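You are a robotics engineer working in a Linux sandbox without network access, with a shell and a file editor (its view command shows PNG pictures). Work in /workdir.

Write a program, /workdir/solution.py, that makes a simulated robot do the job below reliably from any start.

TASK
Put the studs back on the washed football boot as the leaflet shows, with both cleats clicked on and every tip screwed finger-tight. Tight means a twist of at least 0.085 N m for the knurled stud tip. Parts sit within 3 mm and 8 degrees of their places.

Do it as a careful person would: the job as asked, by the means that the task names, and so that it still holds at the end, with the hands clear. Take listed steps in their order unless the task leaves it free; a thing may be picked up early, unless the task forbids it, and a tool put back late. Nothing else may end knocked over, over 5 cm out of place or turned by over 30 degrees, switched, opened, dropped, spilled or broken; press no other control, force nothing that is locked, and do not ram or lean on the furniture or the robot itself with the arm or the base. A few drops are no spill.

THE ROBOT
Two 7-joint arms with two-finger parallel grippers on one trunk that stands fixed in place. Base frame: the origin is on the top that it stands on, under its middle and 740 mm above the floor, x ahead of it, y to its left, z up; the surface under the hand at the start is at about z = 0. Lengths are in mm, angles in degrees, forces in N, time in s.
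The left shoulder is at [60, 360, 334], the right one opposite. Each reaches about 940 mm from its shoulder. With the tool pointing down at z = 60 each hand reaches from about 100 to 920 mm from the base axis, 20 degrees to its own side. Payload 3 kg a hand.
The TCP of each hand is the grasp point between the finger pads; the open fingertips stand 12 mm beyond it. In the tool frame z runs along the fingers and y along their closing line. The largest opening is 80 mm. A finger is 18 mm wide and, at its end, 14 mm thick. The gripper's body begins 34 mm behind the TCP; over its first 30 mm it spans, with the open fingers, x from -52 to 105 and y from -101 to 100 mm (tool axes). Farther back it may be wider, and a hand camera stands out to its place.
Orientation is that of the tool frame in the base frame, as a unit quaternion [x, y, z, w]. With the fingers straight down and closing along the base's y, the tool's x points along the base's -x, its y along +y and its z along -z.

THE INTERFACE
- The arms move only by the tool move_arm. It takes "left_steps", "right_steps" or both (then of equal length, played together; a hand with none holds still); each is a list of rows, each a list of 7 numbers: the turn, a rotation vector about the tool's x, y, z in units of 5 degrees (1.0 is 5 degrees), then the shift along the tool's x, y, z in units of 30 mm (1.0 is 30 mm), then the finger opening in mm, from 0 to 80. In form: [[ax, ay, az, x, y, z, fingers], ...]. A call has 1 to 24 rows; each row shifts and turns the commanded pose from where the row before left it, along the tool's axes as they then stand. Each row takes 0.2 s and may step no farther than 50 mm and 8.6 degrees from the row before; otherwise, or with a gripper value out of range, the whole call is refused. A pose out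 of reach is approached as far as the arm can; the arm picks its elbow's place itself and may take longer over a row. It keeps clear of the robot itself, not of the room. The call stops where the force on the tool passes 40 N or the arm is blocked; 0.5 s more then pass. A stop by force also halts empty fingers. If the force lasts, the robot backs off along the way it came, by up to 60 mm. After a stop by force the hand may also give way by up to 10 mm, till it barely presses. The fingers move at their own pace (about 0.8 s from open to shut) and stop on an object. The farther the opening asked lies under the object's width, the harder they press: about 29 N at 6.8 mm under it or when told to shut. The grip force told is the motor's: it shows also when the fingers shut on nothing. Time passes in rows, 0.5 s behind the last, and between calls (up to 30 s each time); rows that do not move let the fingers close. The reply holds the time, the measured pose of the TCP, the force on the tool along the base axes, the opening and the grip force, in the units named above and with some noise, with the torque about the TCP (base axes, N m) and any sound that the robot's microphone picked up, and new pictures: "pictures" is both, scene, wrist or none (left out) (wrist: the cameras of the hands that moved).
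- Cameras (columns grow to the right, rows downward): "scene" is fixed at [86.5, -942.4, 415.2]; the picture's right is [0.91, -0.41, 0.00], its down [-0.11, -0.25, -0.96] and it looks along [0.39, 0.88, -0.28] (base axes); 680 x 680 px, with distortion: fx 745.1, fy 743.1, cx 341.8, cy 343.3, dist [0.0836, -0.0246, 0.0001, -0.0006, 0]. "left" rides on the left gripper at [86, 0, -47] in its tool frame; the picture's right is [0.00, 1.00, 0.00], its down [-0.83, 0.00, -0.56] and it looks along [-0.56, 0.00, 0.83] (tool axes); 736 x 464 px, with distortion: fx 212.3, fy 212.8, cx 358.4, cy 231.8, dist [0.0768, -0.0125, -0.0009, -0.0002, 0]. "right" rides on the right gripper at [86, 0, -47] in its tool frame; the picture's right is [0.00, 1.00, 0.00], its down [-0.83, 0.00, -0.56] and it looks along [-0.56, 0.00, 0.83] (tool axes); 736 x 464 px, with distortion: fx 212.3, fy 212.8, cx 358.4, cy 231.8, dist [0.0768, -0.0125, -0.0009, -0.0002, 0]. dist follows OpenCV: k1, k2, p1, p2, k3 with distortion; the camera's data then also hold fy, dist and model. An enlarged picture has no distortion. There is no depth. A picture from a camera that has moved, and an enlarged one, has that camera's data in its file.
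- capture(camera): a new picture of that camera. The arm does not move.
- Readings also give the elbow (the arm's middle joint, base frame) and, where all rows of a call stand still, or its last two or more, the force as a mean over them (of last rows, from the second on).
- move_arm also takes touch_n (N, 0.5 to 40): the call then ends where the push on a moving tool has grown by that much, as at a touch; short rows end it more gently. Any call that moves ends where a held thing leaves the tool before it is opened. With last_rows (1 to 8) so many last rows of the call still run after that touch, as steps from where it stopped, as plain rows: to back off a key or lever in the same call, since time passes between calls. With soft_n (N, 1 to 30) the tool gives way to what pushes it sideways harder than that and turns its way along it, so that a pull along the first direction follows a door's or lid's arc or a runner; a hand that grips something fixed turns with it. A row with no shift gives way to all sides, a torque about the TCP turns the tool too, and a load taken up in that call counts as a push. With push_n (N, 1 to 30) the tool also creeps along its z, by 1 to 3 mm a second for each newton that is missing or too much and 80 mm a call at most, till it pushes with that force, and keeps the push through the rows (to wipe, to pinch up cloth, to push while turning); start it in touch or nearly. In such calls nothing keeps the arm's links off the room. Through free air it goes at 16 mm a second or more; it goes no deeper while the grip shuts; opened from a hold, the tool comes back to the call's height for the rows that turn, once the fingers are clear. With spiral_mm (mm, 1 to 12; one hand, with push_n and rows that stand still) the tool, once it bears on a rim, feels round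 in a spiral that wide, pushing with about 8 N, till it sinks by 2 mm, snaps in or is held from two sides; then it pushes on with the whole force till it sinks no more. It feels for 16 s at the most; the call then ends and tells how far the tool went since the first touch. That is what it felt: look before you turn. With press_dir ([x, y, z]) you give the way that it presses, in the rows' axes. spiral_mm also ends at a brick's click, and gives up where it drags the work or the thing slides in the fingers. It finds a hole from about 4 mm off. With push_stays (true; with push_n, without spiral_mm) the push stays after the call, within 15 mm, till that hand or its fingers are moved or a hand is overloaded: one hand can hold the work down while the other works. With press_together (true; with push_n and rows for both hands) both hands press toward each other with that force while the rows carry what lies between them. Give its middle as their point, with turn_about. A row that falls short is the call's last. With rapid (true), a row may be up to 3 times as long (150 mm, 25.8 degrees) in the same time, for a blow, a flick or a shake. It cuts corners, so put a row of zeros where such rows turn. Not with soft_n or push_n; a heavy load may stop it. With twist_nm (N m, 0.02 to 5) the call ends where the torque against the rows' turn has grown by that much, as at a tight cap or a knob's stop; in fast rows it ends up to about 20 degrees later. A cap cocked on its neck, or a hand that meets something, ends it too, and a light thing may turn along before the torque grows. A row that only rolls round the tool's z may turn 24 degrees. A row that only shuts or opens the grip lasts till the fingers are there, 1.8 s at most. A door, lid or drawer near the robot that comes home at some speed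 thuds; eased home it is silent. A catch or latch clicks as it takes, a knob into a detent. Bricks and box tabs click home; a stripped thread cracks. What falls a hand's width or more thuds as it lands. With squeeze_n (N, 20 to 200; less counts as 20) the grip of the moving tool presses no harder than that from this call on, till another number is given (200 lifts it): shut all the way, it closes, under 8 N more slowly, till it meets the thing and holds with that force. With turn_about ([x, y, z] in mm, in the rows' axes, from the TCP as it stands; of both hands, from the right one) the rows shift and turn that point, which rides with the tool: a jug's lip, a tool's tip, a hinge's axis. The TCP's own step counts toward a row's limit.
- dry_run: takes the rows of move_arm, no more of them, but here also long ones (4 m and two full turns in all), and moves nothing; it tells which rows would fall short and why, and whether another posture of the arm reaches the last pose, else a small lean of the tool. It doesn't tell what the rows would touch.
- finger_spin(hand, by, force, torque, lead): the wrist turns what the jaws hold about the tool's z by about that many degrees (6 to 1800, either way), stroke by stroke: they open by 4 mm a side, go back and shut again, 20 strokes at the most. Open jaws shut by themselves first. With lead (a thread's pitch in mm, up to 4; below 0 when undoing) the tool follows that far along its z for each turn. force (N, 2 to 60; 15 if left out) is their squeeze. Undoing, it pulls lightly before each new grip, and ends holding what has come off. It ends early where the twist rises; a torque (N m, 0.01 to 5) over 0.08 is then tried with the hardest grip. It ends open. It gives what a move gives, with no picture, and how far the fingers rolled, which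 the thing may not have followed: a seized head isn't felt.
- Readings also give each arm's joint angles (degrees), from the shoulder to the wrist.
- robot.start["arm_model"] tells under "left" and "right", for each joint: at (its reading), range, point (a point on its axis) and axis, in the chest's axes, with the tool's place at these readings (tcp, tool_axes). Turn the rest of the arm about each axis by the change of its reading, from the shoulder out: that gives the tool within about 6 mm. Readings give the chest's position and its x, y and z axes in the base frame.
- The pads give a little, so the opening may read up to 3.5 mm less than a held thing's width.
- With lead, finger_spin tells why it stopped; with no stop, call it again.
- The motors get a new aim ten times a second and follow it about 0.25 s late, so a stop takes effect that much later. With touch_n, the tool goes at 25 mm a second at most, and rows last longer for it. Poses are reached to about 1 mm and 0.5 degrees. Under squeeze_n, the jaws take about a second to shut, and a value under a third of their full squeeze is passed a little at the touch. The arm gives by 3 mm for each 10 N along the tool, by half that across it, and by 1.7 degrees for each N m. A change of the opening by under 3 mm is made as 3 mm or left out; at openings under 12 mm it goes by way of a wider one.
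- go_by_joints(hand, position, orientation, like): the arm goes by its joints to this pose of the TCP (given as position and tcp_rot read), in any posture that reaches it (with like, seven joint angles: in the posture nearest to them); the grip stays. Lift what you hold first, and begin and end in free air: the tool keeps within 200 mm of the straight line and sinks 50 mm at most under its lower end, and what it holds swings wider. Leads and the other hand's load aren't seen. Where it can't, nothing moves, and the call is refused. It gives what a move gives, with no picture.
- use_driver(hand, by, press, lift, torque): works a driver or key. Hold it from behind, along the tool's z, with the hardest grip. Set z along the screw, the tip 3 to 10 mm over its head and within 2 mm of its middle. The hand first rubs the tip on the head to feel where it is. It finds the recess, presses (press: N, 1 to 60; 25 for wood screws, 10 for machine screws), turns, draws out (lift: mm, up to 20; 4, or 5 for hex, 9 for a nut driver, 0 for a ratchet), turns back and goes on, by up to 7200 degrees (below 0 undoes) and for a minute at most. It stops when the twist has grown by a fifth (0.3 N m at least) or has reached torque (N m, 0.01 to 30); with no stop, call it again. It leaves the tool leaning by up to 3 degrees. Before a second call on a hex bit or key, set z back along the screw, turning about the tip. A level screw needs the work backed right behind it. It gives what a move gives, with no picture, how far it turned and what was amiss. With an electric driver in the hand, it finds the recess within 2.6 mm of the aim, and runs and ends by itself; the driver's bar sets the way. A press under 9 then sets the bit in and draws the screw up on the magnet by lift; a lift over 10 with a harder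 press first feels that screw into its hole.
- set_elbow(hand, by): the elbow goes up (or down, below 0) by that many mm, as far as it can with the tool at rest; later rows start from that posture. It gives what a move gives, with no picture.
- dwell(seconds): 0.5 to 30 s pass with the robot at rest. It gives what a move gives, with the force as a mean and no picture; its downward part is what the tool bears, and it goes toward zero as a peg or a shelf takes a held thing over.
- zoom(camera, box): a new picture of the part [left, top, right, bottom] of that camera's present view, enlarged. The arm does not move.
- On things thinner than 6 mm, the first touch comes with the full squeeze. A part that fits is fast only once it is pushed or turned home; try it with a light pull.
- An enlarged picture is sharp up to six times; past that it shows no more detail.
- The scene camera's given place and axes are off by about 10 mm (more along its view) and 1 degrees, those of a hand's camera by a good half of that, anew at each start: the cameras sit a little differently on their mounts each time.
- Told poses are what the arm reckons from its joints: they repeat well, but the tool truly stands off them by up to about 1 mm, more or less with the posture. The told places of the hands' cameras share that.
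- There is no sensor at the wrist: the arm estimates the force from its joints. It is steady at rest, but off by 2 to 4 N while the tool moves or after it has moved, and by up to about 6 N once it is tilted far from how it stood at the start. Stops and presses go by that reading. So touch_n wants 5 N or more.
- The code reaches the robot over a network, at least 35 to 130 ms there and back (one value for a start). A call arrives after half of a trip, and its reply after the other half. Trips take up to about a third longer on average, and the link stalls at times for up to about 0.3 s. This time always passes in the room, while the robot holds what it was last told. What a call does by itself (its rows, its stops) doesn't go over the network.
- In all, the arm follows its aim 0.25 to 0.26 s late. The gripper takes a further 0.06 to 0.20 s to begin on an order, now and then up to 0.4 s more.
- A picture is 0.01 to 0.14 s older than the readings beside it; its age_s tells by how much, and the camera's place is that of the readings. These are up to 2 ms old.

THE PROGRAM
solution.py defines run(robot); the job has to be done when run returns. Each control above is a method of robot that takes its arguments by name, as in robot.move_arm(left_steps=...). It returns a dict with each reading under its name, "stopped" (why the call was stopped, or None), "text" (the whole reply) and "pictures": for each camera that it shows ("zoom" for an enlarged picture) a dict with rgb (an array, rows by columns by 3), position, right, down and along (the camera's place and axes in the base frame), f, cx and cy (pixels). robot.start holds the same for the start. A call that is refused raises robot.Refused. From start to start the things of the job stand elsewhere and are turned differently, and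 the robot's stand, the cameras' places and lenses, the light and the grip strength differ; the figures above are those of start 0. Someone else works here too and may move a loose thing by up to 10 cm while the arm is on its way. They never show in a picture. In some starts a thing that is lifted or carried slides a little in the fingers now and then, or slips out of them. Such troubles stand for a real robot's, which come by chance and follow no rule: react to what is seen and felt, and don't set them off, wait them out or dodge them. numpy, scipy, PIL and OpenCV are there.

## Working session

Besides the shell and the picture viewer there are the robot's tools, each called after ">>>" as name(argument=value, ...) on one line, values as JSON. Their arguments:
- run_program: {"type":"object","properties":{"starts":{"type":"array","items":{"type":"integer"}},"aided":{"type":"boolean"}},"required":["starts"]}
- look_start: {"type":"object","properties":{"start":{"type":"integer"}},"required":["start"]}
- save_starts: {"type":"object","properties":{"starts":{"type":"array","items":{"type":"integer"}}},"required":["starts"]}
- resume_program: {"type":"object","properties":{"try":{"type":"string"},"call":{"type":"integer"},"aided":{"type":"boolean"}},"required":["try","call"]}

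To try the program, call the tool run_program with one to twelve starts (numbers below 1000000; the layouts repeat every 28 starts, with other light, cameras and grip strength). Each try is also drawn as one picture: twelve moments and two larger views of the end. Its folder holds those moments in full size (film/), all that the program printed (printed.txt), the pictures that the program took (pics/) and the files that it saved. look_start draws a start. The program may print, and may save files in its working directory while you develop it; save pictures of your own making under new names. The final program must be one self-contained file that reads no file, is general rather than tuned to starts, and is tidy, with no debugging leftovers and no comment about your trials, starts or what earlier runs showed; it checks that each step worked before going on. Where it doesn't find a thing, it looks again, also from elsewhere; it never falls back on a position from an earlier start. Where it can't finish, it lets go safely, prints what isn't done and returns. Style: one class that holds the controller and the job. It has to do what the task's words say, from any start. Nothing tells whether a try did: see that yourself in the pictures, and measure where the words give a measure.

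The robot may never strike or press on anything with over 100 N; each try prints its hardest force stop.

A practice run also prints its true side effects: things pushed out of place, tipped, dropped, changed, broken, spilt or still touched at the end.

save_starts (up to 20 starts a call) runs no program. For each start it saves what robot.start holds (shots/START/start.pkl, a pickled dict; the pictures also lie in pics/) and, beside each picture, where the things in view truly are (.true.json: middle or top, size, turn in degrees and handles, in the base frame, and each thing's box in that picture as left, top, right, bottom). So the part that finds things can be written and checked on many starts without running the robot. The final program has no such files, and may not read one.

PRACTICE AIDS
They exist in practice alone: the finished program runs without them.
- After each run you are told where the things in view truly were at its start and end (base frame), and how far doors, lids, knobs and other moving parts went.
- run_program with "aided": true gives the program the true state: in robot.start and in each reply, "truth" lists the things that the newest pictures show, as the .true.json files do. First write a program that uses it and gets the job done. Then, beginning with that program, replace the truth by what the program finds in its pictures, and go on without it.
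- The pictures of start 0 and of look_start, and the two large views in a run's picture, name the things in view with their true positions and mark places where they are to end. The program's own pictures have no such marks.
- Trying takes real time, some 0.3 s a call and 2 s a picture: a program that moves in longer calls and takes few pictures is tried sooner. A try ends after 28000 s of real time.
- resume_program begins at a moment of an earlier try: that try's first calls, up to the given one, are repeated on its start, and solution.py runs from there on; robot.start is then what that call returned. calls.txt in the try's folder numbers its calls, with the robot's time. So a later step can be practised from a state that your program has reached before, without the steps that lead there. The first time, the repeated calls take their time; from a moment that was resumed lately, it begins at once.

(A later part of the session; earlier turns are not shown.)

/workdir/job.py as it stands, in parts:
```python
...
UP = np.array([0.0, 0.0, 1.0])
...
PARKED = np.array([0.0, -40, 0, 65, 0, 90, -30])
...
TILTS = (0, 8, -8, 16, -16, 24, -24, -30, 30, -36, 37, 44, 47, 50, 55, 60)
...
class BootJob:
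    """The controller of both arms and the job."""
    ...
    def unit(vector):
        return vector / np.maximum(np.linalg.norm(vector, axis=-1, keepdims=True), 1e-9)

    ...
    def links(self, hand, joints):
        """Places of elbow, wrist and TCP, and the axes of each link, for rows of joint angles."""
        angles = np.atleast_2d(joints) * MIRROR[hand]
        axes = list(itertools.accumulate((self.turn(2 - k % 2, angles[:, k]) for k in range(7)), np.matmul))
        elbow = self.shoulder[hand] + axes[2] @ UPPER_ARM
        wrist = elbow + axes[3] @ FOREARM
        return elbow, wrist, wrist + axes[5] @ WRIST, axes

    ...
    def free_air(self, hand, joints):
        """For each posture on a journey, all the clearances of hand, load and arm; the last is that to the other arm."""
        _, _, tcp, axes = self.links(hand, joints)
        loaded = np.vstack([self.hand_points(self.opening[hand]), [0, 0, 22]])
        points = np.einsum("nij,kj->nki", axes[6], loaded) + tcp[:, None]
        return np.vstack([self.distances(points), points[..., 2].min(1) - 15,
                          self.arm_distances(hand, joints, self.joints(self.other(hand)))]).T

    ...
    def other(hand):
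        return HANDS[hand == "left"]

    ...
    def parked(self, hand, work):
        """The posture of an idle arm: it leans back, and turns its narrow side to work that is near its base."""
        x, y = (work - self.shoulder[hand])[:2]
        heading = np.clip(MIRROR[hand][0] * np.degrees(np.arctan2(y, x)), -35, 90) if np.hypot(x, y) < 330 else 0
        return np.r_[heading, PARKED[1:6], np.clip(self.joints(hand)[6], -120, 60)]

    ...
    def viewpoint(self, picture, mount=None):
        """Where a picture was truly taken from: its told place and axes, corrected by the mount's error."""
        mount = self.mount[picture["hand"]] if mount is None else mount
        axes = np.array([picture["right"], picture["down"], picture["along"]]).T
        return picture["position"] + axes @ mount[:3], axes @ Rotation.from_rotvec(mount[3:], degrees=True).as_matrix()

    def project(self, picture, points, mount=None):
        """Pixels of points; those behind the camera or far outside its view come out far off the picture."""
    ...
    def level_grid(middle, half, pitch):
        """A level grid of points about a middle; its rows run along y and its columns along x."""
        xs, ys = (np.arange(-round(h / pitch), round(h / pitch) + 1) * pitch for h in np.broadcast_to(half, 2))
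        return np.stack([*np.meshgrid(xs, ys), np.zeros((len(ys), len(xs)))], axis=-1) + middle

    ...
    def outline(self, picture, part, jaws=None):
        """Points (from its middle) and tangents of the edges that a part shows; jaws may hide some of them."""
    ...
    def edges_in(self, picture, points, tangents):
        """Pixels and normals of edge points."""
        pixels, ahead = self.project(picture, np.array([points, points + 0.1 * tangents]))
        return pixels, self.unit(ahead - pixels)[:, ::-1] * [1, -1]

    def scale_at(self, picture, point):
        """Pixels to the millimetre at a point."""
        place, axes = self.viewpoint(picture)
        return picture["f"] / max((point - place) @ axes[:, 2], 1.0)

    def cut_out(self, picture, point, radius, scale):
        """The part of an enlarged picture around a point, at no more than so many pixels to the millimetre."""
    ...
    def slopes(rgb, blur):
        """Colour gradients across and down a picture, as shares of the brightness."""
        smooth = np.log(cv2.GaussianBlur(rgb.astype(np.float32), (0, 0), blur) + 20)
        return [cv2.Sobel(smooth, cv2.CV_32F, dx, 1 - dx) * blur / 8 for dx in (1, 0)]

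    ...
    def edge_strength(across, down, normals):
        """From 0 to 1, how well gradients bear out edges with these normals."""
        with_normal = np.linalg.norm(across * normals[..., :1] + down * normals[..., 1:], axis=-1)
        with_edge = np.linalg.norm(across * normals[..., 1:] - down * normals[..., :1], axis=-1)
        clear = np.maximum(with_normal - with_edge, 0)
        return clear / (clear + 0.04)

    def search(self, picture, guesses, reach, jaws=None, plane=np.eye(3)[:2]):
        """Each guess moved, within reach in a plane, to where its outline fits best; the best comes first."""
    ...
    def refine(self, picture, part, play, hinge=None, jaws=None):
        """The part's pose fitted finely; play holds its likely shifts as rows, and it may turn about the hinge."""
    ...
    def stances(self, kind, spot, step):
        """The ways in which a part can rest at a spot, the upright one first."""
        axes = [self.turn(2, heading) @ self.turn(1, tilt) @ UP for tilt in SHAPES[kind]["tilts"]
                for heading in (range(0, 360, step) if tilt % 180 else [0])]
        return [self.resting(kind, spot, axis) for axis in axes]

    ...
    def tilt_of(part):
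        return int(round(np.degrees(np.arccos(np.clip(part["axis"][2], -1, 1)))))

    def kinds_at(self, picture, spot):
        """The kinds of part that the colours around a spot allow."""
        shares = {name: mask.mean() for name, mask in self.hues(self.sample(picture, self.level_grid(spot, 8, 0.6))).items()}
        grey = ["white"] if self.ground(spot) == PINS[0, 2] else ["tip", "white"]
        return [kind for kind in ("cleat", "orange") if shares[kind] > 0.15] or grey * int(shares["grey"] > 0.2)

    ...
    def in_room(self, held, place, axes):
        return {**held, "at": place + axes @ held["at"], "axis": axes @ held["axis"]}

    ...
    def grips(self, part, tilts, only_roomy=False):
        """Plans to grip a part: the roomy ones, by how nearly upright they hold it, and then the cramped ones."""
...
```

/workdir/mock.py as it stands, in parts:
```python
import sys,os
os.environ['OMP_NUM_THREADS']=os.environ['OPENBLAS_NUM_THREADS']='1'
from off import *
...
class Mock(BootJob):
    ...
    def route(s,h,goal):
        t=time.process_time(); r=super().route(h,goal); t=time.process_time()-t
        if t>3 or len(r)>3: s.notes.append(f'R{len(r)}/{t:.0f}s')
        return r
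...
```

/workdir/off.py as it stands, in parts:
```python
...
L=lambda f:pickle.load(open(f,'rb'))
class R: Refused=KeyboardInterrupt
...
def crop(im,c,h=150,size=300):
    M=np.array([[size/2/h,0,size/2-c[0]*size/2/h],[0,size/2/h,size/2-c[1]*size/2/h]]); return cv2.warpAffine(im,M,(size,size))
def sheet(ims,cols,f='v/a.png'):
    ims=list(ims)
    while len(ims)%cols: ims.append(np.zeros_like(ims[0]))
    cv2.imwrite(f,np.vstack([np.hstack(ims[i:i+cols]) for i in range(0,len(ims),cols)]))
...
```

```bash
cd /workdir && f() { sed -n "$2p" runs/042_start$1/log.txt | grep -v "descend\|plan_fetch 2 None" | sed 's/{.peg board.*}//; s/  */ /g' | cut -c1-$3; }; f 63 4,86 170
```

```text
89 plan_fetch 2 <r [216 -8 0 -6 9] c3.2 (cleat [414.3 25.6 7. ] 1.52)> 
115 examine right -> (cleat [414.2 25.5 7. ] 2.00) k1 w21.2 
124 check_grip right -> (cleat [-4.8 -0.2 8.8] [-0.13, 0.0, -0.99] 0.66) k2 w12.5 
133 travel RAISED Trouble('the cleat slipped out of the fingers') p[202.4 15.4 201.2] F[ 0.2 1.4 -1.2] w0.0 g26.7 [ 97.3 -14.9 -28.5 155.6 -20.3 36.8 22.4]
133 put_aside RAISED Trouble('the cleat slipped out of the fingers') p[202.4 15.4 201.2] F[ 0.2 1.4 -1.2] w0.0 g26.7
133 next_step RAISED Trouble('the cleat slipped out of the fingers') 
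136 survey [202.4 15.4 201.2] -> None w[418 331]1.8 w[381 226]1.8 w[411 381]1.8 w[374 275]1.7 t[383 -47]1.6 o[362 374]1.6 o[368 325]1.5 c[371 145]1.5 c[208 101]1.4 t[ 357
136 plan_fetch 2 <l [184 -8 0 -6 9] c2.3 (cleat [371.5 145.4 7. ] 1.51)> 
155 examine left -> (cleat [372.3 147.7 7. ] 2.00) k3 w20.6 
165 check_grip left -> (cleat [-5.9 -0.3 7.9] [-0.12, 0.0, -0.99] 0.67) k4 w12.6 
185 put_aside left left right -> None <l [] c0.7 (cleat [ 160. -148.9 7. ] 2.00)> 
185 plan_fetch 2 <l [264 0 0 0 0] c0.8 (cleat [ 160. -148.9 7. ] 2.00)> 
192 examine left -> (cleat [ 159.8 -150.2 7. ] 2.00) k5 w20.6 
209 check_grip left -> (cleat [-0. 0.4 6.8] 0.65) k6 w12.7 
209 sight_seat left [ 0. -27. 147.3] -> [290.4 24.6 147.7] k7 w12.7 
217 offer left [ 0. -27. 147.3] -> None p[290.1 24.7 158.2] F[0.7 1. 3.2] w12.6 g36.0 sunk3.1 held[-0.1 0.4 6.6] 
217 wriggle left [ 0. -27. 147.3] 1.8 -> None p[290.1 24.7 158.2] F[0.7 1. 3.2] w12.6 g36.0 sunk3.1 held[-0.1 0.4 6.6] 
223 excess left cleat [ 0. -27. 147.3] -> 0.8 
230 ! move_arm ['heard: snap'] None
230 click_on left [ 0. -27. 147.3] -> None p[290.3 25. 169.2] F[1.8 0.8 2.6] w0.0 g28.6 
235 excess left cleat [ 0. -27. 147.3] -> -0.4 
236 next_step -> None DONE boot[290. 51. 0.3] cpu10
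236 plan_fetch 1 <r [ 8 -24 0 6 9] c2.4 (cleat [208.2 100.7 7. ] 1.40)> 
254 examine right -> (cleat [207. 100.3 6.8] [0.24, -0.89, -0.39] 2.00) k8 w21.0 
256 plan_fetch 1 <r [120 48 17 -6 8] c3.8 (cleat [207. 100.3 6.8] [0.24, -0.89, -0.39] 2.00)> cpu11
277 examine right -> (cleat [207.9 100.7 6.8] [0.21, -0.9, -0.39] 2.00) k9 w21.0 
278 plan_fetch 1 None cpu12
278 plan_fetch 1 None cpu12
340 survey [[ 190. 51.] [ 360. 301.] [ 410. 51.] [ 360. -199.]] -> None w[375 275]1.8 w[418 331]1.8 w[381 225]1.8 w[412 381]1.7 o[369 325]1.7 o[363 375]1.6 t[384 -47]1.6 
340 plan_fetch 1 <r [ 8 -24 0 6 9] c2.4 (cleat [208.3 100.6 7. ] 1.39)> 
371 examine right -> (cleat [205.9 100.3 6.8] [0.23, -0.89, -0.39] 2.00) k10 w21.0 
373 plan_fetch 1 <r [120 47 17 -6 10] c3.8 (cleat [205.9 100.3 6.8] [0.23, -0.89, -0.39] 2.00)> cpu12
394 examine right -> (cleat [207.8 100.6 7. ] [0.12, -0.99, 0.0] 2.00) k11 w21.0 
395 plan_fetch 1 None cpu10
395 plan_fetch 1 None cpu10
456 survey [[ 190. 51.] [ 360. 301.] [ 410. 51.] [ 360. -199.]] -> None w[375 275]1.8 w[381 226]1.8 w[418 331]1.8 w[412 381]1.8 o[368 325]1.6 o[362 375]1.6 t[383 -47]1.6 
456 plan_fetch 1 <r [ 16 -24 0 6 9] c2.5 (cleat [207.6 101. 7. ] 1.40)> 
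487 examine right -> (cleat [205.4 100.4 6.8] [0.19, -0.9, -0.39] 2.00) k12 w21.0 
489 plan_fetch 1 None cpu13
489 plan_fetch 1 None cpu13
548 survey [[ 190. 51.] [ 360. 301.] [ 410. 51.] [ 360. -199.]] -> None w[375 275]1.8 w[418 331]1.8 w[381 226]1.8 w[412 381]1.7 o[369 325]1.7 o[363 375]1.6 t[384 -47]1.6 
548 plan_fetch 1 <r [ 16 -24 0 6 9] c2.5 (cleat [207.6 101. 7. ] 1.40)> 
578 examine right -> (cleat [205.8 100.7 6.8] [0.18, -0.9, -0.39] 2.00) k13 w21.0 
579 plan_fetch 1 None cpu12
579 plan_fetch 1 None cpu11
638 survey [[ 190. 51.] [ 360. 301.] [ 410. 51.] [ 360. -199.]] -> None w[375 275]1.8 w[418 331]1.8 w[381 225]1.8 w[412 381]1.7 o[369 325]1.7 o[363 374]1.6 t[383 -47]1.6 
638 plan_fetch 1 <r [ 16 -24 0 6 9] c2.5 (cleat [207.6 101. 7. ] 1.40)> 
669 examine right -> (cleat [206.5 100.9 6.8] [0.19, -0.9, -0.39] 2.00) k14 w21.0 
670 plan_fetch 1 None cpu13
670 plan_fetch 1 None cpu13
733 survey [[ 190. 51.] [ 360. 301.] [ 410. 51.] [ 360. -199.]] -> None w[374 275]1.8 w[418 331]1.8 w[381 225]1.7 w[412 381]1.7 o[368 325]1.7 o[362 375]1.6 t[384 -47]1.6 
733 plan_fetch 1 <r [ 16 -24 0 6 9] c2.5 (cleat [207.6 101. 7. ] 1.40)> 
764 examine right -> (cleat [206.5 100.8 6.8] [0.18, -0.9, -0.39] 2.00) k15 w21.0 
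765 plan_fetch 1 None cpu12
765 plan_fetch 1 None cpu12
826 survey [[ 190. 51.] [ 360. 301.] [ 410. 51.] [ 360. -199.]] -> None w[374 275]1.8 w[418 331]1.8 w[381 226]1.8 w[412 381]1.7 o[368 325]1.7 o[362 374]1.6 t[384 -47]1.6 
826 plan_fetch 1 <r [ 16 -24 0 6 9] c2.5 (cleat [207.6 101. 7. ] 1.40)> 
860 examine right -> (cleat [205.7 100.5 6.8] [0.18, -0.9, -0.39] 2.00) k16 w21.0 
861 plan_fetch 1 None cpu13
861 plan_fetch 1 None cpu12
923 survey [[ 190. 51.] [ 360. 301.] [ 410. 51.] [ 360. -199.]] -> None w[374 275]1.8 w[381 226]1.8 w[418 331]1.8 w[412 381]1.8 o[368 325]1.7 o[362 375]1.6 t[383 -47]1.6 
923 plan_fetch 1 <r [ 8 -24 0 6 9] c2.3 (cleat [207.6 100.2 7. ] 1.39)> 
955 examine right -> (cleat [206.2 100.9 6.8] [0.23, -0.89, -0.39] 2.00) k17 w21.0 
957 plan_fetch 1 <r [119 48 17 -6 8] c3.9 (cleat [206.2 100.9 6.8] [0.23, -0.89, -0.39] 2.00)> cpu13
978 examine right -> (cleat [207.7 100.7 6.8] [0.25, -0.89, -0.39] 2.00) k18 w21.0 
987 check_grip right -> (cleat [-2.3 0.6 14. ] [-0.39, 0.0, 0.92] 0.26) k19 w13.6 
1017 put_aside right left right -> None <r [] c3.7 (cleat [ 160. -149. 6.8] [-0.71, 0.59, -0.39] 2.00)> 
1017 plan_fetch 1 <r [140 37 0 -2 9] c3.8 (cleat [ 160. -149. 6.8] [-0.71, 0.59, -0.39] 2.00)> cpu14
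1042 examine right -> (cleat [ 156.2 -149.2 7. ] 2.00) k20 w20.6 
1043 next_step RAISED Trouble('no cleat could be gripped upright') 
1043 plan_fetch 1 <l [320 50 0 -6 9] c0.7 (cleat [ 156.2 -149.2 7. ] 2.00)> 
1060 examine left -> (cleat [ 156.9 -148.3 7. ] 2.00) k21 w21.0 
1069 check_grip left -> (cleat [-6.3 1. 10. ] [-0.75, -0.0, 0.66] 0.72) k22 w12.6 
1085 put_aside left left right -> None <l [] c2.0 (cleat [ 160. -149. 6.8] [-0.71, 0.59, -0.39] 2.00)> 
1085 plan_fetch 1 <l [140 30 0 -2 9] c2.6 (cleat [ 160. -149. 6.8] [-0.71, 0.59, -0.39] 2.00)> cpu14
1108 examine left -> (cleat [ 162. -147.7 7. ] [-0.78, 0.62, 0.0] 2.00) k23 w20.5 
1110 plan_fetch 1 <r [321 -30 0 2 9] c4.0 (cleat [ 162. -147.7 7. ] [-0.78, 0.62, 0.0] 2.00)> 
```

```bash
cd /workdir && f() { sed -n "$2p" runs/042_start$1/log.txt | grep -v "descend\|plan_fetch 2 None" | sed 's/{.peg board.*}//; s/  */ /g' | cut -c1-$3; }; f 65 216,247 170; echo; grep "survey" runs/042_start81/log.txt | sed 's/{.peg board.*}//; s/  */ /g' | cut -c1-330;  grep -A3 "RAISED.*\(slipped\|shifted\)" runs/042_start81/log.txt | grep -v survey | cut -c1-170
```

```text
2206 plan_fetch 3 <r [108 0 0 0 0] c1.2 (tip [329.5 -25.5 151.5] 1.23)> 
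2224 examine right -> None k55 w21.0 
2235 survey [329.5 -25.5 151.5] -> None t[389 -51]1.6 t[211 161]1.3 t[ 47 278]1.2 t[ 49 -280]1.2 t[246 26]1.1 
2235 plan_fetch 5 <r [176 0 0 -6 9] c2.6 (tip [389.2 -50.5 8. ] 1.61)> 
2276 examine right -> (tip [389.7 -50.8 8. ] 2.00) k56 w21.0 
2277 plan_fetch 5 <r [344 -8 0 -6 9] c1.9 (tip [211.5 161.1 8. ] 1.27)> 
2323 examine right -> (tip [210.7 160.7 8. ] 2.00) k57 w21.0 
2333 check_grip right -> (tip [-4.8 -0.5 11. ] [-0.13, -0.0, -0.99] 0.74) k58 w12.8 
2356 put_aside right right left -> None <r [] c0.8 (tip [480. 48.1 8. ] 2.00)> 
2356 plan_fetch 5 <l [216 0 0 0 0] c0.8 (tip [480. 48.1 8. ] 2.00)> 
2398 examine left -> (tip [478.9 47.1 8. ] 2.00) k59 w21.0 
2414 check_grip left -> (tip [-0.6 0.3 10.5] 0.65) k60 w12.5 
2414 bare [260.6 -0.8 146.3] -> False 
2414 sight_seat left [-29. -50. 146.4] -> [260.6 -0.8 146.3] k61 w12.5 
2421 offer left [-29. -50. 146.4] -> None p[260.2 -0.7 165.9] F[-0.8 -1. 2.5] w12.5 g28.7 sunk0.3 held[-0.4 0.3 10.7] 
2483 ! finger_spin [] None 400.0 3 28.7 -190.5
2509 ! finger_spin [] the twist at the wrist rose to the torque asked for 133.0 3 -190.5 -101.5
2509 screw_in left [-29. -50. 146.4] -> None p[259.7 0.1 162.7] F[-0.1 -1.7 -0.3] w21.8 g0.0 
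2515 excess left tip [-29. -50. 146.4] -> 0.1 
2516 next_step -> None DONE boot[289. 48.4 0.2] cpu144
2516 plan_fetch 4 <l [236 57 -9 -6 10] c16.1 (tip [245.7 26.4 18. ] 1.13)> cpu45
2557 examine left -> (white [242.7 30.2 18.9] [1.0, -0.0, 0.0] 2.00) k62 w21.0 
2559 plan_fetch 3 <r [176 -8 0 6 9] c1.9 (tip [389.7 -50.8 8. ] 2.00)> cpu39
2606 examine right -> (tip [390.3 -51.1 8. ] 2.00) k63 w20.8 

160 survey [[ 90.3 -149.6] [ 260.3 100.4] [ 310.3 -149.6] [ 260.3 -> None w[186 92]1.7 w[207 202]1.7 w[172 140]1.7 w[194 250]1.7 t[ 278 -277]1.6 o[159 188]1.6 o[146 236]1.6 c[340 74]1.5 c[142 8]1.5 t[ 320 -188]1.4 t[ 157 -492]1.3 t[ 299 -534]1.3 t[ 49 281]1.3 t[ 49 -281]1.2 t[344 -95]1.1 w[ 225 -174]1.1 t[ 122 -162]1.1 cpu14
528 survey [383.4 -0.5 266.3] -> None w[207 202]1.7 w[186 92]1.7 w[172 140]1.7 w[193 250]1.7 t[ 278 -277]1.6 t[ 157 -492]1.3 t[ 299 -534]1.3 t[ 49 281]1.3 t[343 -94]1.3 t[ 49 -281]1.2 t[326 100]1.2 w[ 225 -174]1.1 t[ 122 -162]1.1 
553 survey [168.6 -59.4 150.1] -> None w[172 140]1.7 w[186 92]1.7 w[206 202]1.7 w[193 250]1.7 t[ 278 -277]1.6 t[ 49 281]1.3 t[ 49 -281]1.2 t[349 -93]1.2 t[ 121 -161]1.2 t[ 297 -533]1.1 t[ 159 -485]1.1 w[ 225 -174]1.1 t[328 99]1.1 
507    offer RAISED Trouble('the tip has shifted in the fingers') p[168.5 -59.  208.1] F[ 0.7 -0.1 -0.8] w12.4 g29.3
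507   screw_in RAISED Trouble('the tip has shifted in the fingers') p[168.5 -59.  208.1] F[ 0.7 -0.1 -0.8] w12.4 g29.3
507  next_step RAISED Trouble('the tip has shifted in the fingers') 
508   check_grip left -> (tip [ 2.8 -0.2 11.3]  0.54) k19 w12.4  
518   travel RAISED Trouble('the tip slipped out of the fingers') p[383.4  -0.5 266.3] F[ 0.5 -0.9  0.5] w0.0 g23.0 [  53.    -6.2   -4.6  136.3   -1.7   49.5 -100.1]
518  put_aside RAISED Trouble('the tip slipped out of the fingers') p[383.4  -0.5 266.3] F[ 0.5 -0.9  0.5] w0.0 g23.0
549    excess left tip [-21.  91. 150.] -> -4.2  
```

```bash
cd /workdir
cat > t54.py <<'EOF'
from off import *
def load(run,start,snap):
    r=R(); r.start=L(f'runs/{run}_start{start}/start.pkl'); j=BootJob(r); j.state=dict(r.start)
    for k,v in L(f'runs/{run}_start{start}/s{snap:02d}.pkl').items():
        if k!='truth': setattr(j,k,v)
    return j
def setq(s,h,q):
    q=np.array(q,float); _,_,tcp,axes=s.links(h,q); s.state.update({f'{h}_joint angles':q.copy(),f'{h}_position':tcp[0],f'{h}_tcp_rot':Rotation.from_matrix(axes[6][0]).as_quat()})
if __name__=='__main__':
    j=load('042',81,10)
    p=[p for p in j.loose if abs(p['at'][0]-121)<3][0]
    setq(j,'right',[45.5,-40.1,0.1,65.2,-0.3,89.8,-119.4]); setq(j,'left',j.parked('left',p['at'])); j.opening['right']=20.6
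    t=time.time(); plans=list(j.grips(p,TILTS)); print(time.time()-t,len(plans))
    seen=set()
    for pl in plans:
        key=(pl['hand'],tuple(pl['grip'].round()))
        if key in seen: continue
        seen.add(key); h=pl['hand']
        setq(j,j.other(h),j.parked(j.other(h),p['at'])); setq(j,h,PARKED)
        t=time.time()
        try: r=len(j.route(h,pl['door']))
        except Trouble: r=None
        print(key[0],pl['grip'].round(),round(pl['cost'],1),len(pl['places']),pl['door'].round(),j.free_air(h,pl['door'])[0].round(),r,round(time.time()-t))
EOF
python3 t54.py
```

```text
19.76678442955017 2
right [188.  47. -12.  -5.  10.] 16.4 8 [108.  -2.   8. 171. -49.  55. -22.] [ 10.  12.  68.  30.  57.  17.  38. 138. 268.] None 13
right [187.  48. -11.  -6.   9.] 16.4 8 [ 92.  -2.  23. 171. -49.  55. -22.] [ 10.  11.  68.  30.  57.  17.  37. 128. 269.] None 14
```

```bash
cd /workdir && cat > t55.py <<'EOF'
from t54 import *
def pic(start,k):
    d=L(glob.glob(f'runs/042_start{start}/k{k:03d}_*.pkl')[0]); d['rgb']=d['rgb'].astype('f4'); return d
if __name__=='__main__':
    ims=[]
    for start,ks in ((65,(32,33,34,62,65,68,69,70,99,102)),(63,(8,9,11,18,19,20,21,23))):
        j=load('042',start,1)
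        for k in ks:
            d=pic(start,k); j.mount=d['mount']; r=d['result']
            if 'check' in glob.glob(f'runs/042_start{start}/k{k:03d}_*.pkl')[0]: r=j.in_room(r,*d['pose'])
            c=j.project(d,r['at']); sc=j.scale_at(d,r['at'])
            pts,_=j.outline(d,r)
            im=crop(np.clip(d['rgb'][...,::-1]*1.3,0,255).astype('uint8'),c,16*sc,200)
            for q in ((j.project(d,pts+r['at'])-c)*100/(16*sc)+100)[::2]: cv2.circle(im,tuple(q.round().astype(int)),0,(0,255,255),-1)
            cv2.putText(im,f"{start}k{k} {r['kind']}{j.tilt_of(r)}",(2,12),0,.45,(0,0,255)); ims.append(im)
    sheet(ims,6)
EOF
python3 t55.py
```

```text
(no output)
```

View /workdir/v/a.png

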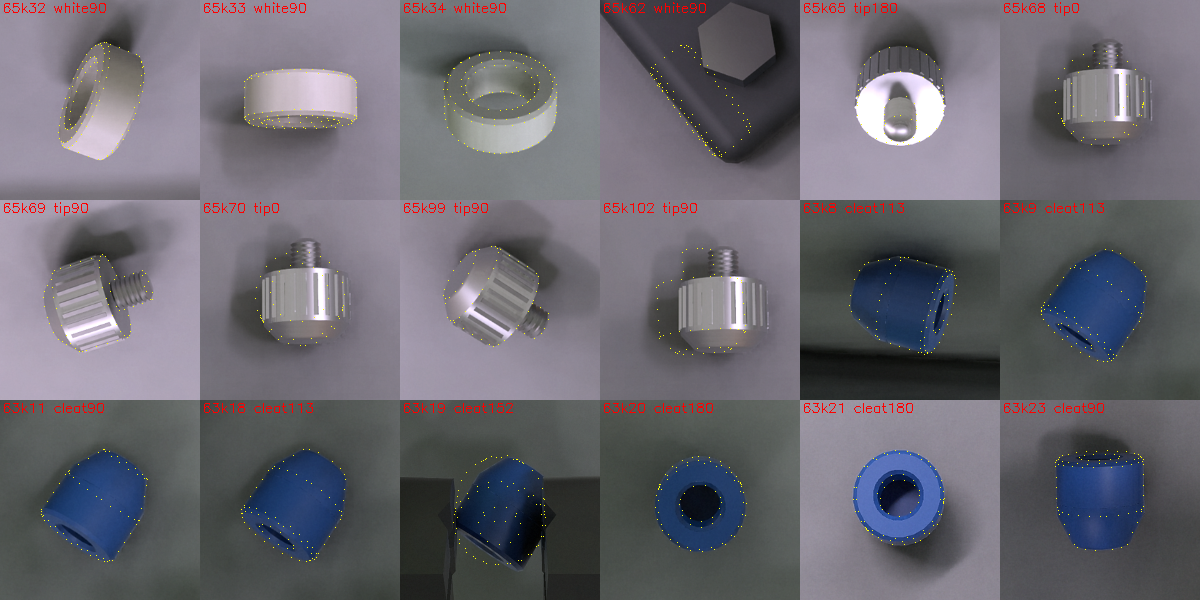

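```bash
cd /workdir && cat > t56.py <<'EOF'
from t55 import *
j=load('042',65,1)
true=None
for k in (69,68,70,99,100,102):
    d=pic(65,k); j.mount=d['mount']; j.boards=d['boards']
    if true is None: true=d['result']
    at=d['args'][1]['at']
    guesses=[g for kind in j.kinds_at(d,at) for g in j.stances(kind,at,12)]
    ranked=j.search(d,guesses,12)
    c=j.cut_out(d,at,24,8)
    f=lambda g: j.refine(c,g,np.diag([3,3,.1]),UP if j.tilt_of(g)%180 else None)
    sh=lambda g: f"{g['kind'][0]}{j.tilt_of(g)}h{np.degrees(np.arctan2(*g['axis'][1::-1])):.0f}{(g['at']-true['at'])[:2].round(1)}{g['fit']:.2f}"
    print(k,'search',*[sh(g) for g in ranked[:4]],'| refined',*[sh(f(g)) for g in ranked[:3]],'| true',sh(f(true)),sh(f(j.search(d,[true],3)[0])))
d=pic(65,62); print(d['args'][1], [ (g['kind'],j.tilt_of(g),round(g['fit'],2)) for g in [j.refine(j.cut_out(d,d['result']['at'],24,8),d['result'],np.diag([3,3,.1]),UP)]])
EOF
python3 t56.py
```

```text
69 search t90h96[0.4 0. ]0.46 t135h168[1.8 1.4]0.43 t135h-168[ 7.1 -1.4]0.41 t51h-12[-0.6  2.5]0.41 | refined t90h100[0. 0.]0.54 t135h166[2.4 1.7]0.37 t135h-161[ 7.  -1.4]0.33 | true t90h100[0. 0.]0.54 t90h100[0. 0.]0.54
68 search t0h0[0.6 1.6]0.47 t90h108[3.8 0.6]0.44 t180h0[4.8 2.3]0.43 t135h12[3.4 4.4]0.43 | refined t0h0[1.1 1.4]0.44 t90h104[3.9 0.5]0.39 t180h0[4.7 2.2]0.34 | true t90h101[ 0.4 -0.3]0.46 t90h101[ 0.4 -0.3]0.46
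70 search t135h12[3.5 4.2]0.45 t90h108[3.9 1.1]0.43 t0h0[1.1 1.4]0.43 t51h-156[4.9 3.5]0.42 | refined t135h14[3.  4.2]0.36 t90h104[3.9 0.6]0.39 t0h0[0.8 1.7]0.42 | true t90h100[ 0.3 -0.2]0.44 t90h101[ 0.3 -0.1]0.44
99 search t51h36[-0.   2.3]0.47 t0h0[3.8 5.5]0.45 t135h-96[3.5 2.7]0.45 t180h0[2.8 4.4]0.44 | refined t51h33[0.1 2.7]0.39 t0h0[3.8 5.7]0.34 t135h-97[3.4 2.6]0.34 | true t90h100[0.3 0.2]0.53 t90h100[0.3 0.2]0.53
100 search t0h0[0.7 1.3]0.46 t90h108[3.5 0.6]0.45 t135h12[3.5 4.1]0.45 t51h-156[4.9 3. ]0.43 | refined t0h0[0.7 1.4]0.41 t90h104[3.7 0.2]0.39 t135h16[3.1 4. ]0.34 | true t90h102[ 0.6 -0.4]0.43 t90h102[ 0.6 -0.4]0.43
102 search t0h0[1.2 1.6]0.46 t90h108[3.6 0.9]0.45 t135h12[3.3 4.4]0.44 t90h96[5.  0.6]0.43 | refined t0h0[1.5 1.6]0.38 t90h104[3.9 0.6]0.39 t135h15[3.4 4.3]0.35 | true t90h101[ 0.4 -0.1]0.46 t90h100[ 0.4 -0.1]0.46
{'kind': 'tip', 'at': array([245.68,  26.39,  18.  ]), 'axis': array([0., 0., 1.]), 'merit': np.float64(1.1339331409773061)} [('white', 90, np.float64(0.43))]
```

```bash
cd /workdir && cat > t57.py <<'EOF'
import os,sys
os.environ['OMP_NUM_THREADS']=os.environ['OPENBLAS_NUM_THREADS']='1'
from t54 import *
cv2.setNumThreads(1)
def items():
    out=[]
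    for run in ('040','042'):
        for dname in sorted(glob.glob(f'runs/{run}_start*')):
            for f in sorted(glob.glob(dname+'/k*_examine.pkl')): out.append(f)
    return out
J={}
def setup(f):
    dn=os.path.dirname(f); run,start=os.path.basename(dn).split('_start')
    if dn not in J: J[dn]=load(run,int(start),0)
    j=J[dn]; d=L(f); d['rgb']=d['rgb'].astype('f4'); j.mount=d['mount']; j.boards=d['boards']; j.sole=d['sole']; return j,d
def search2(self, picture, guesses, reach, kappa, base):
    shifts = self.level_grid([0, 0, 0], reach, 0.35).reshape(-1, 3)[:, :2]
    shifts = shifts[np.linalg.norm(shifts, axis=1) <= reach] @ np.eye(3)[:2]
    picture = self.cut_out(picture, guesses[0]["at"], reach + 16, 3.5)
    across, down = self.slopes(picture["rgb"], 1.1)
    maps = [self.edge_strength(across, down, np.array([np.cos(a), np.sin(a)])) for a in np.arange(12) * np.pi / 12]
    border = 20
    maps = np.pad(np.array(maps, np.float32), [(0, 0), (border, border), (border, border)])
    moved = self.project(picture, guesses[0]["at"] + shifts) - self.project(picture, guesses[0]["at"])
    span = int(abs(moved).max()) + 2
    columns, rows = np.round(moved).astype(int).T + span
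    busy = np.pad(np.maximum(maps.max(0)-base,0), span)/ (200*self.scale_at(picture, guesses[0]["at"])**2)
    found = []
    for guess in guesses:
        points, tangents = self.outline(picture, guess, None)
        pixels, normals = self.edges_in(picture, points + guess["at"], tangents)
        total = np.zeros((2 * span + 1, 2 * span + 1), np.float32)
        bins = np.round(np.arctan2(normals[:, 1], normals[:, 0]) * 12 / np.pi).astype(int) % 12
        for (column, row), facing in zip(np.round(pixels).astype(int) + border - span, bins):
            window = maps[facing, max(row, 0):row + len(total), max(column, 0):column + len(total)]
            if window.shape == total.shape: total += window
        inside = cv2.fillConvexPoly(np.zeros(maps.shape[1:], np.float32), cv2.convexHull(np.round(pixels).astype(np.int32) + border), 1)
        cover = cv2.matchTemplate(np.float32(busy), inside, cv2.TM_CCORR)[rows, columns]
        fit = total[rows, columns] / max(len(pixels), 20)
        k=(fit+kappa*cover).argmax()
        found.append({**guess, "at": guess["at"] + shifts[k], "fit": fit[k], "cover": cover[k]})
    return sorted(found, key=lambda part: -part["fit"]-kappa*part["cover"])
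def ex(f,kappa=1.5,base=.2):
    j,d=setup(f); at=d['args'][1]['at']
    guesses=[g for kind in j.kinds_at(d,at) for g in j.stances(kind,at,12)]
    if not guesses: return f,d['result'],[]
    ranked=search2(j,d,guesses,12,kappa,base)
    likeliest = {(guess["kind"], j.tilt_of(guess)): guess for guess in ranked[::-1]}
    c=j.cut_out(d,at,24,8)
    return f,d['result'],[j.refine(c,g,np.diag([3,3,.1]),UP if j.tilt_of(g)%180 else None) for g in ranked[1:6]+list(likeliest.values())]
sh=lambda g: f"{g['kind'][0]}{BootJob.tilt_of(g)}h{np.degrees(np.arctan2(*g['axis'][1::-1])):.0f}{g['at'][:2].round(1)}{g['fit']:.2f}/{g['cover']:.2f}"
if __name__=='__main__':
    for k in (69,68,70,99,100,102,62,65,32,33,34):
        f,old,c=ex(f'runs/042_start65/k{k:03d}_examine.pkl')
        c.sort(key=lambda g:-g['fit']-1.5*g['cover']); b=c[0]
        print(k,sh(b),'|',*[sh(g) for g in c if (g['kind'],BootJob.tilt_of(g))!=(b['kind'],BootJob.tilt_of(b))][:2])
    print(len(items()))
EOF
time python3 t57.py
```

```text
69 t90h100[480.8 128.9]0.54/0.38 | w0h0[483.4 129.5]0.25/0.50 w0h0[483.4 129.5]0.25/0.50
68 t90h101[481.1 128.6]0.46/0.36 | w0h0[484.5 129.6]0.31/0.45 t0h0[481.9 130.3]0.44/0.32
70 w0h0[484.4 129.8]0.31/0.45 | t90h101[481.  128.8]0.44/0.35 t90h104[484.7 129.5]0.39/0.35
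99 t90h100[481.1 129.1]0.53/0.37 | w0h0[480.8 129.7]0.28/0.49 w90h35[484.9 132.4]0.30/0.43
100 w0h0[484.2 129.6]0.32/0.46 | t90h101[480.9 128.4]0.44/0.36 t90h104[484.4 129.1]0.39/0.35
102 t90h100[481.  128.8]0.46/0.36 | w0h0[484.3 129.9]0.31/0.45 t0h0[482.2 130.5]0.38/0.32
62 w0h0[248.8  26. ]0.20/0.41 | t90h-87[246.8  27.8]0.32/0.30 t90h-87[246.8  27.8]0.32/0.30
65 t180h0[474.2  48.4]0.73/0.39 | t0h0[475.9  48.5]0.58/0.41 t0h0[475.9  48.5]0.58/0.41
32 w90h63[443.7 105.5]0.57/0.31 | t51h153[449.4 104.3]0.21/0.33 t135h-30[446.5 106. ]0.19/0.34
33 w90h-117[443.3 105.3]0.54/0.24 | w0h0[441.9 104.6]0.19/0.32 w0h0[441.9 104.6]0.19/0.32
34 w90h63[442.  104.5]0.55/0.37 | w0h0[441.9 103.6]0.30/0.39 w0h0[441.9 103.6]0.30/0.39
458
real	0m16.001s
user	0m13.542s
sys	0m0.710s
```

```bash
cd /workdir && sed -i 's/np.maximum(maps.max(0)-base,0)/maps.max(0)-base/' t57.py && cat > t58.py <<'EOF'
from t57 import *
from multiprocessing import Pool
def one(f): return ex(f,1.0,.35)
if __name__=='__main__':
    with Pool(2) as p: res=p.map(one,items(),8)
    pickle.dump(res,open('/tmp/ex58.pkl','wb'))
EOF
time python3 t58.py; cat > t59.py <<'EOF'
from t57 import *
res=L('/tmp/ex58.pkl'); cls=lambda g:(g['kind'],BootJob.tilt_of(g))
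for kap in (0,.5,1):
    diff=[];mar=[]
    for f,old,c in res:
        if not c: continue
        c.sort(key=lambda g:-g['fit']-kap*g['cover']); b=c[0]; sc=lambda g:g['fit']+kap*g['cover']
        o=[g for g in c if cls(g)!=cls(b)]
        if old is None or cls(old)!=cls(b) or np.linalg.norm(old['at']-b['at'])>1: diff.append(f"{f[5:8]}_{f[14:16]}{f[17:21]}:{'None' if old is None else old['kind'][0]+str(cls(old)[1])}>{b['kind'][0]}{cls(b)[1]}({b['fit']:.2f}/{b['cover']:.2f})")
        elif b['kind'] in('tip','white'): mar.append(sc(b)-sc(o[0]))
    print(kap,np.percentile(mar,[0,1,3,10,50]).round(3),*diff)
EOF
python3 t59.py
```

```text
0 [0.02 0.03 0.05 0.11 0.2 ] 040_29k053:None>t51(0.25/0.12) 040_38k011:None>t135(0.09/-0.11) 040_54k021:None>t51(0.21/0.11) 040_54k052:None>t51(0.35/0.24) 040_54k058:None>w90(0.33/0.02) 040_74k046:None>t51(0.35/0.14) 042_58k039:None>t51(0.24/0.10) 042_59k021:None>t51(0.08/-0.20) 042_59k052:None>w90(0.33/0.02) 042_63k024:c90>c90(0.63/0.06) 042_63k035:None>w90(0.21/0.03) 042_63k059:w90>w90(0.37/0.26) 042_64k042:None>t51(0.25/0.15) 042_65k055:None>t0(0.36/0.29) 042_65k062:w90>w90(0.42/0.10) 042_65k068:t0>t90(0.46/0.20) 042_65k076:t0>t90(0.46/0.20) 042_65k080:t0>t90(0.44/0.19) 042_65k082:t0>t90(0.45/0.20) 042_65k086:t0>t90(0.44/0.20) 042_65k088:t0>t90(0.43/0.21) 042_65k089:t90>t51(0.35/0.20) 042_65k091:t0>t90(0.44/0.20) 042_65k092:t135>t51(0.36/0.20) 042_65k095:t135>t135(0.34/0.22) 042_65k097:t0>t90(0.46/0.19) 042_65k098:t135>t90(0.34/0.20) 042_65k100:t0>t90(0.44/0.20) 042_65k102:t90>t90(0.46/0.20) 042_68k006:None>t135(0.09/-0.23) 042_72k003:None>t51(0.06/-0.21) 042_72k046:None>t0(0.21/0.02)
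0.5 [0.02 0.03 0.05 0.12 0.2 ] 040_29k053:None>t51(0.25/0.12) 040_38k011:None>t135(0.09/-0.11) 040_54k021:None>w0(0.17/0.21) 040_54k052:None>t51(0.35/0.24) 040_54k058:None>w90(0.33/0.02) 040_74k046:None>t51(0.35/0.14) 042_58k039:None>t51(0.24/0.10) 042_59k021:None>t135(0.06/-0.16) 042_59k052:None>w90(0.33/0.02) 042_63k011:c90>c113(0.42/0.14) 042_63k024:c90>c90(0.63/0.06) 042_63k035:None>w90(0.20/0.06) 042_63k059:w90>w90(0.37/0.26) 042_64k042:None>t51(0.25/0.15) 042_65k055:None>t0(0.36/0.29) 042_65k062:w90>w90(0.42/0.10) 042_65k068:t0>t90(0.46/0.20) 042_65k076:t0>t90(0.46/0.20) 042_65k080:t0>t90(0.44/0.19) 042_65k082:t0>t90(0.45/0.20) 042_65k086:t0>t90(0.44/0.20) 042_65k088:t0>t90(0.43/0.21) 042_65k089:t90>t51(0.35/0.20) 042_65k091:t0>t90(0.44/0.20) 042_65k092:t135>t135(0.36/0.21) 042_65k095:t135>w90(0.33/0.24) 042_65k097:t0>t90(0.46/0.19) 042_65k098:t135>w90(0.33/0.24) 042_65k100:t0>t90(0.44/0.20) 042_65k102:t90>t90(0.46/0.20) 042_68k006:None>t135(0.09/-0.23) 042_72k003:None>w90(0.05/-0.17) 042_72k046:None>w90(0.20/0.10)
1 [0.01 0.02 0.06 0.12 0.2 ] 040_29k053:None>t51(0.25/0.12) 040_38k011:None>t135(0.06/-0.06) 040_54k021:None>w0(0.17/0.21) 040_54k052:None>w90(0.32/0.28) 040_54k058:None>w90(0.33/0.02) 040_74k046:None>t51(0.35/0.14) 042_58k039:None>t51(0.24/0.10) 042_59k021:None>t135(0.06/-0.16) 042_59k052:None>w90(0.33/0.03) 042_63k011:c90>c113(0.42/0.14) 042_63k024:c90>c90(0.63/0.06) 042_63k035:None>w0(0.15/0.12) 042_63k059:w90>w90(0.37/0.26) 042_64k042:None>t51(0.25/0.15) 042_65k055:None>t0(0.36/0.29) 042_65k062:w90>w90(0.42/0.10) 042_65k068:t0>t90(0.46/0.20) 042_65k076:t0>t90(0.46/0.20) 042_65k080:t0>t90(0.44/0.19) 042_65k082:t0>t90(0.45/0.20) 042_65k086:t0>t90(0.44/0.20) 042_65k088:t0>t90(0.43/0.21) 042_65k089:t90>w90(0.33/0.24) 042_65k091:t0>t90(0.44/0.20) 042_65k092:t135>t135(0.36/0.21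) 042_65k095:t135>w90(0.33/0.24) 042_65k097:t0>t90(0.46/0.19) 042_65k098:t135>w90(0.33/0.24) 042_65k100:t0>t90(0.44/0.20) 042_65k102:t90>t90(0.46/0.20) 042_68k006:None>t135(0.06/-0.19) 042_72k003:None>w90(0.05/-0.17) 042_72k046:None>w90(0.20/0.10)
real	4m26.135s
user	7m16.921s
sys	0m25.495s
```

```bash
cd /workdir; cat > t60.py <<'EOF'
from t57 import *
res={f[5:8]+'_'+f[14:16]+f[17:21]:(f,o,c) for f,o,c in L('/tmp/ex58.pkl')}
ims=[]
for key in '042_65k089 042_65k092 042_65k095 042_65k098 040_54k052 040_74k046 042_65k055 042_63k059 042_63k024 040_54k058 042_58k039 042_72k046'.split():
    f,o,c=res[key]; j,d=setup(f); r=max(c,key=lambda g:g['fit']); at=d['args'][1]['at']
    cc=j.project(d,at); sc=j.scale_at(d,at); pts,_=j.outline(d,r)
    im=crop(np.clip(d['rgb'][...,::-1]*1.3,0,255).astype('uint8'),cc,22*sc,200)
    for q in ((j.project(d,pts+r['at'])-cc)*100/(22*sc)+100)[::2]: cv2.circle(im,tuple(q.round().astype(int)),0,(0,255,255),-1)
    cv2.putText(im,f"{key} {r['kind'][0]}{j.tilt_of(r)}",(2,12),0,.45,(0,0,255)); ims.append(im)
    print(key,(at-np.r_[j.boot[:2],0]).round(),round(d['args'][1]['merit'],2))
sheet(ims,6)
EOF
python3 t60.py
```

```text
042_65k089 [192.  80.   8.] 2.0
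042_65k092 [192.  80.   8.] 2.0
042_65k095 [192.  80.   8.] 2.0
042_65k098 [192.  80.   8.] 2.0
040_54k052 [-23. 189.   8.] 1.27
040_74k046 [ 37. -88. 152.] 1.08
042_65k055 [ 40. -76. 152.] 1.23
042_63k059 [ 45. -73. 152.] 1.1
042_63k024 [-128. -199.    7.] 2.0
040_54k058 [ 47. -22.  18.] 1.07
042_58k039 [ 31. -91. 152.] 1.09
042_72k046 [ 93. 100.   8.] 1.0
```

View /workdir/v/a.png

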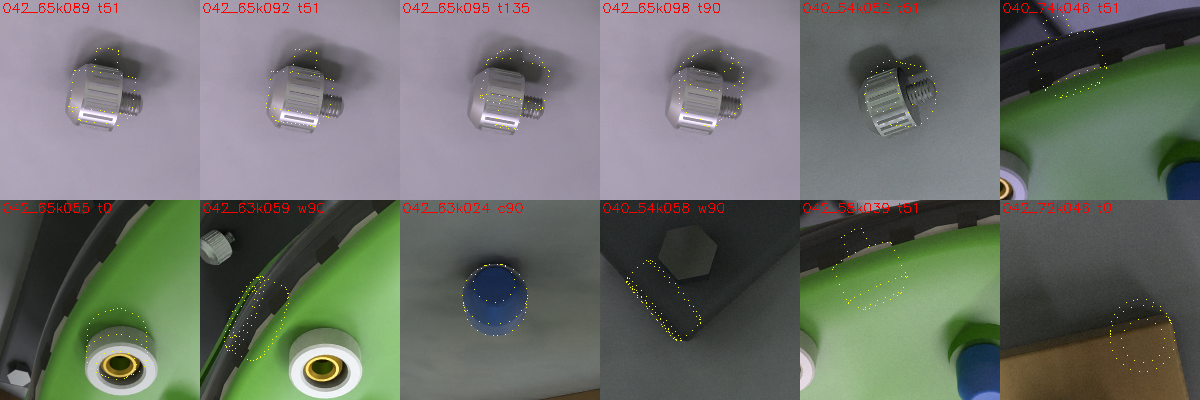

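```bash
cd /workdir && cat > t61.py <<'EOF'
from t57 import *
from multiprocessing import Pool
def ribs(self,picture,part):
    axis=part['axis']; sight=self.unit(self.viewpoint(picture)[0]-part['at'])
    side=np.cross(axis,sight); count=int(90*np.linalg.norm(side))*(part['kind']=='tip'); side=self.unit(side)
    angles,levels=np.linspace(-1.2,1.2,count),np.arange(count)*0.382%1*6-1.5
    return np.c_[6.85*np.cos(angles),6.85*np.sin(angles),levels]@[np.cross(side,axis),side,axis],np.tile(axis,(count,1))
def ex2(f):
    j,d=setup(f); at=d['args'][1]['at']
    guesses=[g for kind in j.kinds_at(d,at) for g in j.stances(kind,at,12)]
    if not guesses: return f,d['result'],[]
    j.outline=lambda p,g,jaws=None: tuple(np.vstack(x) for x in zip(BootJob.outline(j,p,g,jaws),ribs(j,p,g)))
    ranked=j.search(d,guesses,12); del j.outline
    likeliest = {(guess["kind"], j.tilt_of(guess)): guess for guess in ranked[::-1]}
    c=j.cut_out(d,at,24,8); out=[]
    for g in ranked[1:6]+list(likeliest.values()):
        r=j.refine(c,g,np.diag([3,3,.1]),UP if j.tilt_of(g)%180 else None); r['coarse']=g['fit']
        pts,tan=ribs(j,c,r); r['n']=len(pts); r['cover']=0
        if len(pts):
            pix,nor=j.edges_in(c,pts+r['at'],tan); sl=j.slopes(c['rgb'],max(.9,.2*j.scale_at(c,at)))
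            a,b=(cv2.remap(s,pix[None].astype('f4'),None,cv2.INTER_LINEAR)[0] for s in sl); r['cover']=j.edge_strength(a,b,nor).mean()
        out.append(r)
    return f,d['result'],out
if __name__=='__main__':
    fs=[f for f,o,c in L('/tmp/ex58.pkl') if c and c[0]['kind'] in('tip','white')]
    with Pool(2) as p: res=p.map(ex2,fs,8)
    pickle.dump(res,open('/tmp/ex61.pkl','wb'))
EOF
time python3 t61.py; cat > t62.py <<'EOF'
from t57 import *
res=L('/tmp/ex61.pkl'); cls=lambda g:(g['kind'],BootJob.tilt_of(g))
for name,sc in (('fit',lambda g:g['fit']),('fit+coarse',lambda g:(g['fit']+g['coarse'])/2),('ribs',lambda g:g['fit']+.4*g['n']/90*(g['cover']-.2))):
    diff=[];mar=[];good=[];bad=[]
    for f,old,c in res:
        c.sort(key=lambda g:-sc(g)); b=c[0]
        o=[g for g in c if cls(g)!=cls(b)]
        if old is None: bad.append(f"{b['kind'][0]}{sc(b):.2f}")
        elif cls(old)!=cls(b) or np.linalg.norm(old['at']-b['at'])>.5: diff.append(f"{f[14:16]}{f[17:21]}>{b['kind'][0]}{cls(b)[1]}({sc(b):.2f},{sc(b)-sc(o[0]):.2f})")
        else: mar.append(sc(b)-sc(o[0])); good.append(sc(b))
    print(name,np.percentile(mar,[0,1,3,10,50]).round(3),np.percentile(good,[0,1,3,10,50]).round(3),*diff,'| None:',*bad)
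EOF
python3 t62.py
```

```text
fit [0.03 0.05 0.09 0.12 0.2 ] [0.36 0.4  0.46 0.5  0.61] 64k052>t90(0.50,0.12) 65k062>w90(0.42,0.10) 65k068>t90(0.46,0.02) 65k070>t90(0.44,0.02) 65k072>t90(0.46,0.04) 65k074>t90(0.44,0.02) 65k076>t90(0.46,0.04) 65k078>t90(0.44,0.03) 65k080>t90(0.44,0.04) 65k082>t90(0.45,0.03) 65k084>t90(0.44,0.00) 65k086>t90(0.44,0.03) 65k088>t90(0.43,0.02) 65k089>t90(0.51,0.14) 65k091>t90(0.44,0.02) 65k092>t90(0.51,0.15) 65k094>t90(0.45,0.04) 65k095>t90(0.51,0.13) 65k097>t90(0.46,0.04) 65k098>t90(0.50,0.13) 65k100>t90(0.44,0.03) 65k102>t90(0.46,0.07) | None: w0.22 t0.08 t0.18 t0.39 w0.33 t0.29 t0.20 t0.08 w0.33 w0.21 w0.21 t0.39 t0.08 t0.07 w0.27
fit+coarse [0.   0.01 0.04 0.09 0.15] [0.33 0.36 0.42 0.45 0.55] 63k059>w90(0.39,0.05) 63k076>t51(0.69,0.12) 64k052>t90(0.48,0.06) 65k062>w90(0.46,0.12) 65k070>t90(0.42,0.00) 65k074>t90(0.43,0.00) 65k076>t90(0.43,0.01) 65k078>t90(0.43,0.00) 65k080>t90(0.42,0.01) 65k082>t90(0.44,0.02) 65k086>t90(0.43,0.00) 65k088>t90(0.44,0.00) 65k089>t90(0.47,0.08) 65k090>t0(0.43,0.00) 65k091>t90(0.43,0.01) 65k092>t90(0.47,0.09) 65k094>t90(0.43,0.00) 65k095>t90(0.47,0.07) 65k097>t90(0.43,0.01) 65k098>t90(0.46,0.07) 65k100>t90(0.43,0.00) 65k102>t90(0.44,0.02) | None: t0.26 t0.11 t0.24 t0.42 w0.35 t0.35 t0.26 t0.09 w0.37 w0.28 t0.27 w0.42 t0.09 t0.07 w0.31
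ribs [0.   0.05 0.09 0.12 0.21] [0.35 0.37 0.49 0.53 0.64] 64k052>t90(0.62,0.23) 65k062>w90(0.42,0.12) 65k068>t90(0.57,0.12) 65k070>t90(0.55,0.13) 65k072>t90(0.56,0.14) 65k074>t90(0.55,0.12) 65k076>t90(0.57,0.14) 65k078>t90(0.56,0.14) 65k080>t90(0.55,0.14) 65k082>t90(0.56,0.14) 65k084>t90(0.56,0.12) 65k086>t90(0.55,0.14) 65k088>t90(0.54,0.12) 65k089>t90(0.62,0.23) 65k091>t90(0.55,0.12) 65k092>t90(0.62,0.24) 65k094>t90(0.57,0.15) 65k095>t90(0.61,0.23) 65k097>t90(0.57,0.15) 65k098>t90(0.61,0.23) 65k100>t90(0.56,0.14) 65k102>t90(0.57,0.19) | None: t0.23 w0.08 t0.21 t0.51 w0.33 t0.35 t0.24 t0.08 w0.33 w0.21 t0.25 w0.37 t0.06 w0.05 w0.27
real	2m20.476s
user	3m58.836s
sys	0m18.305s
```

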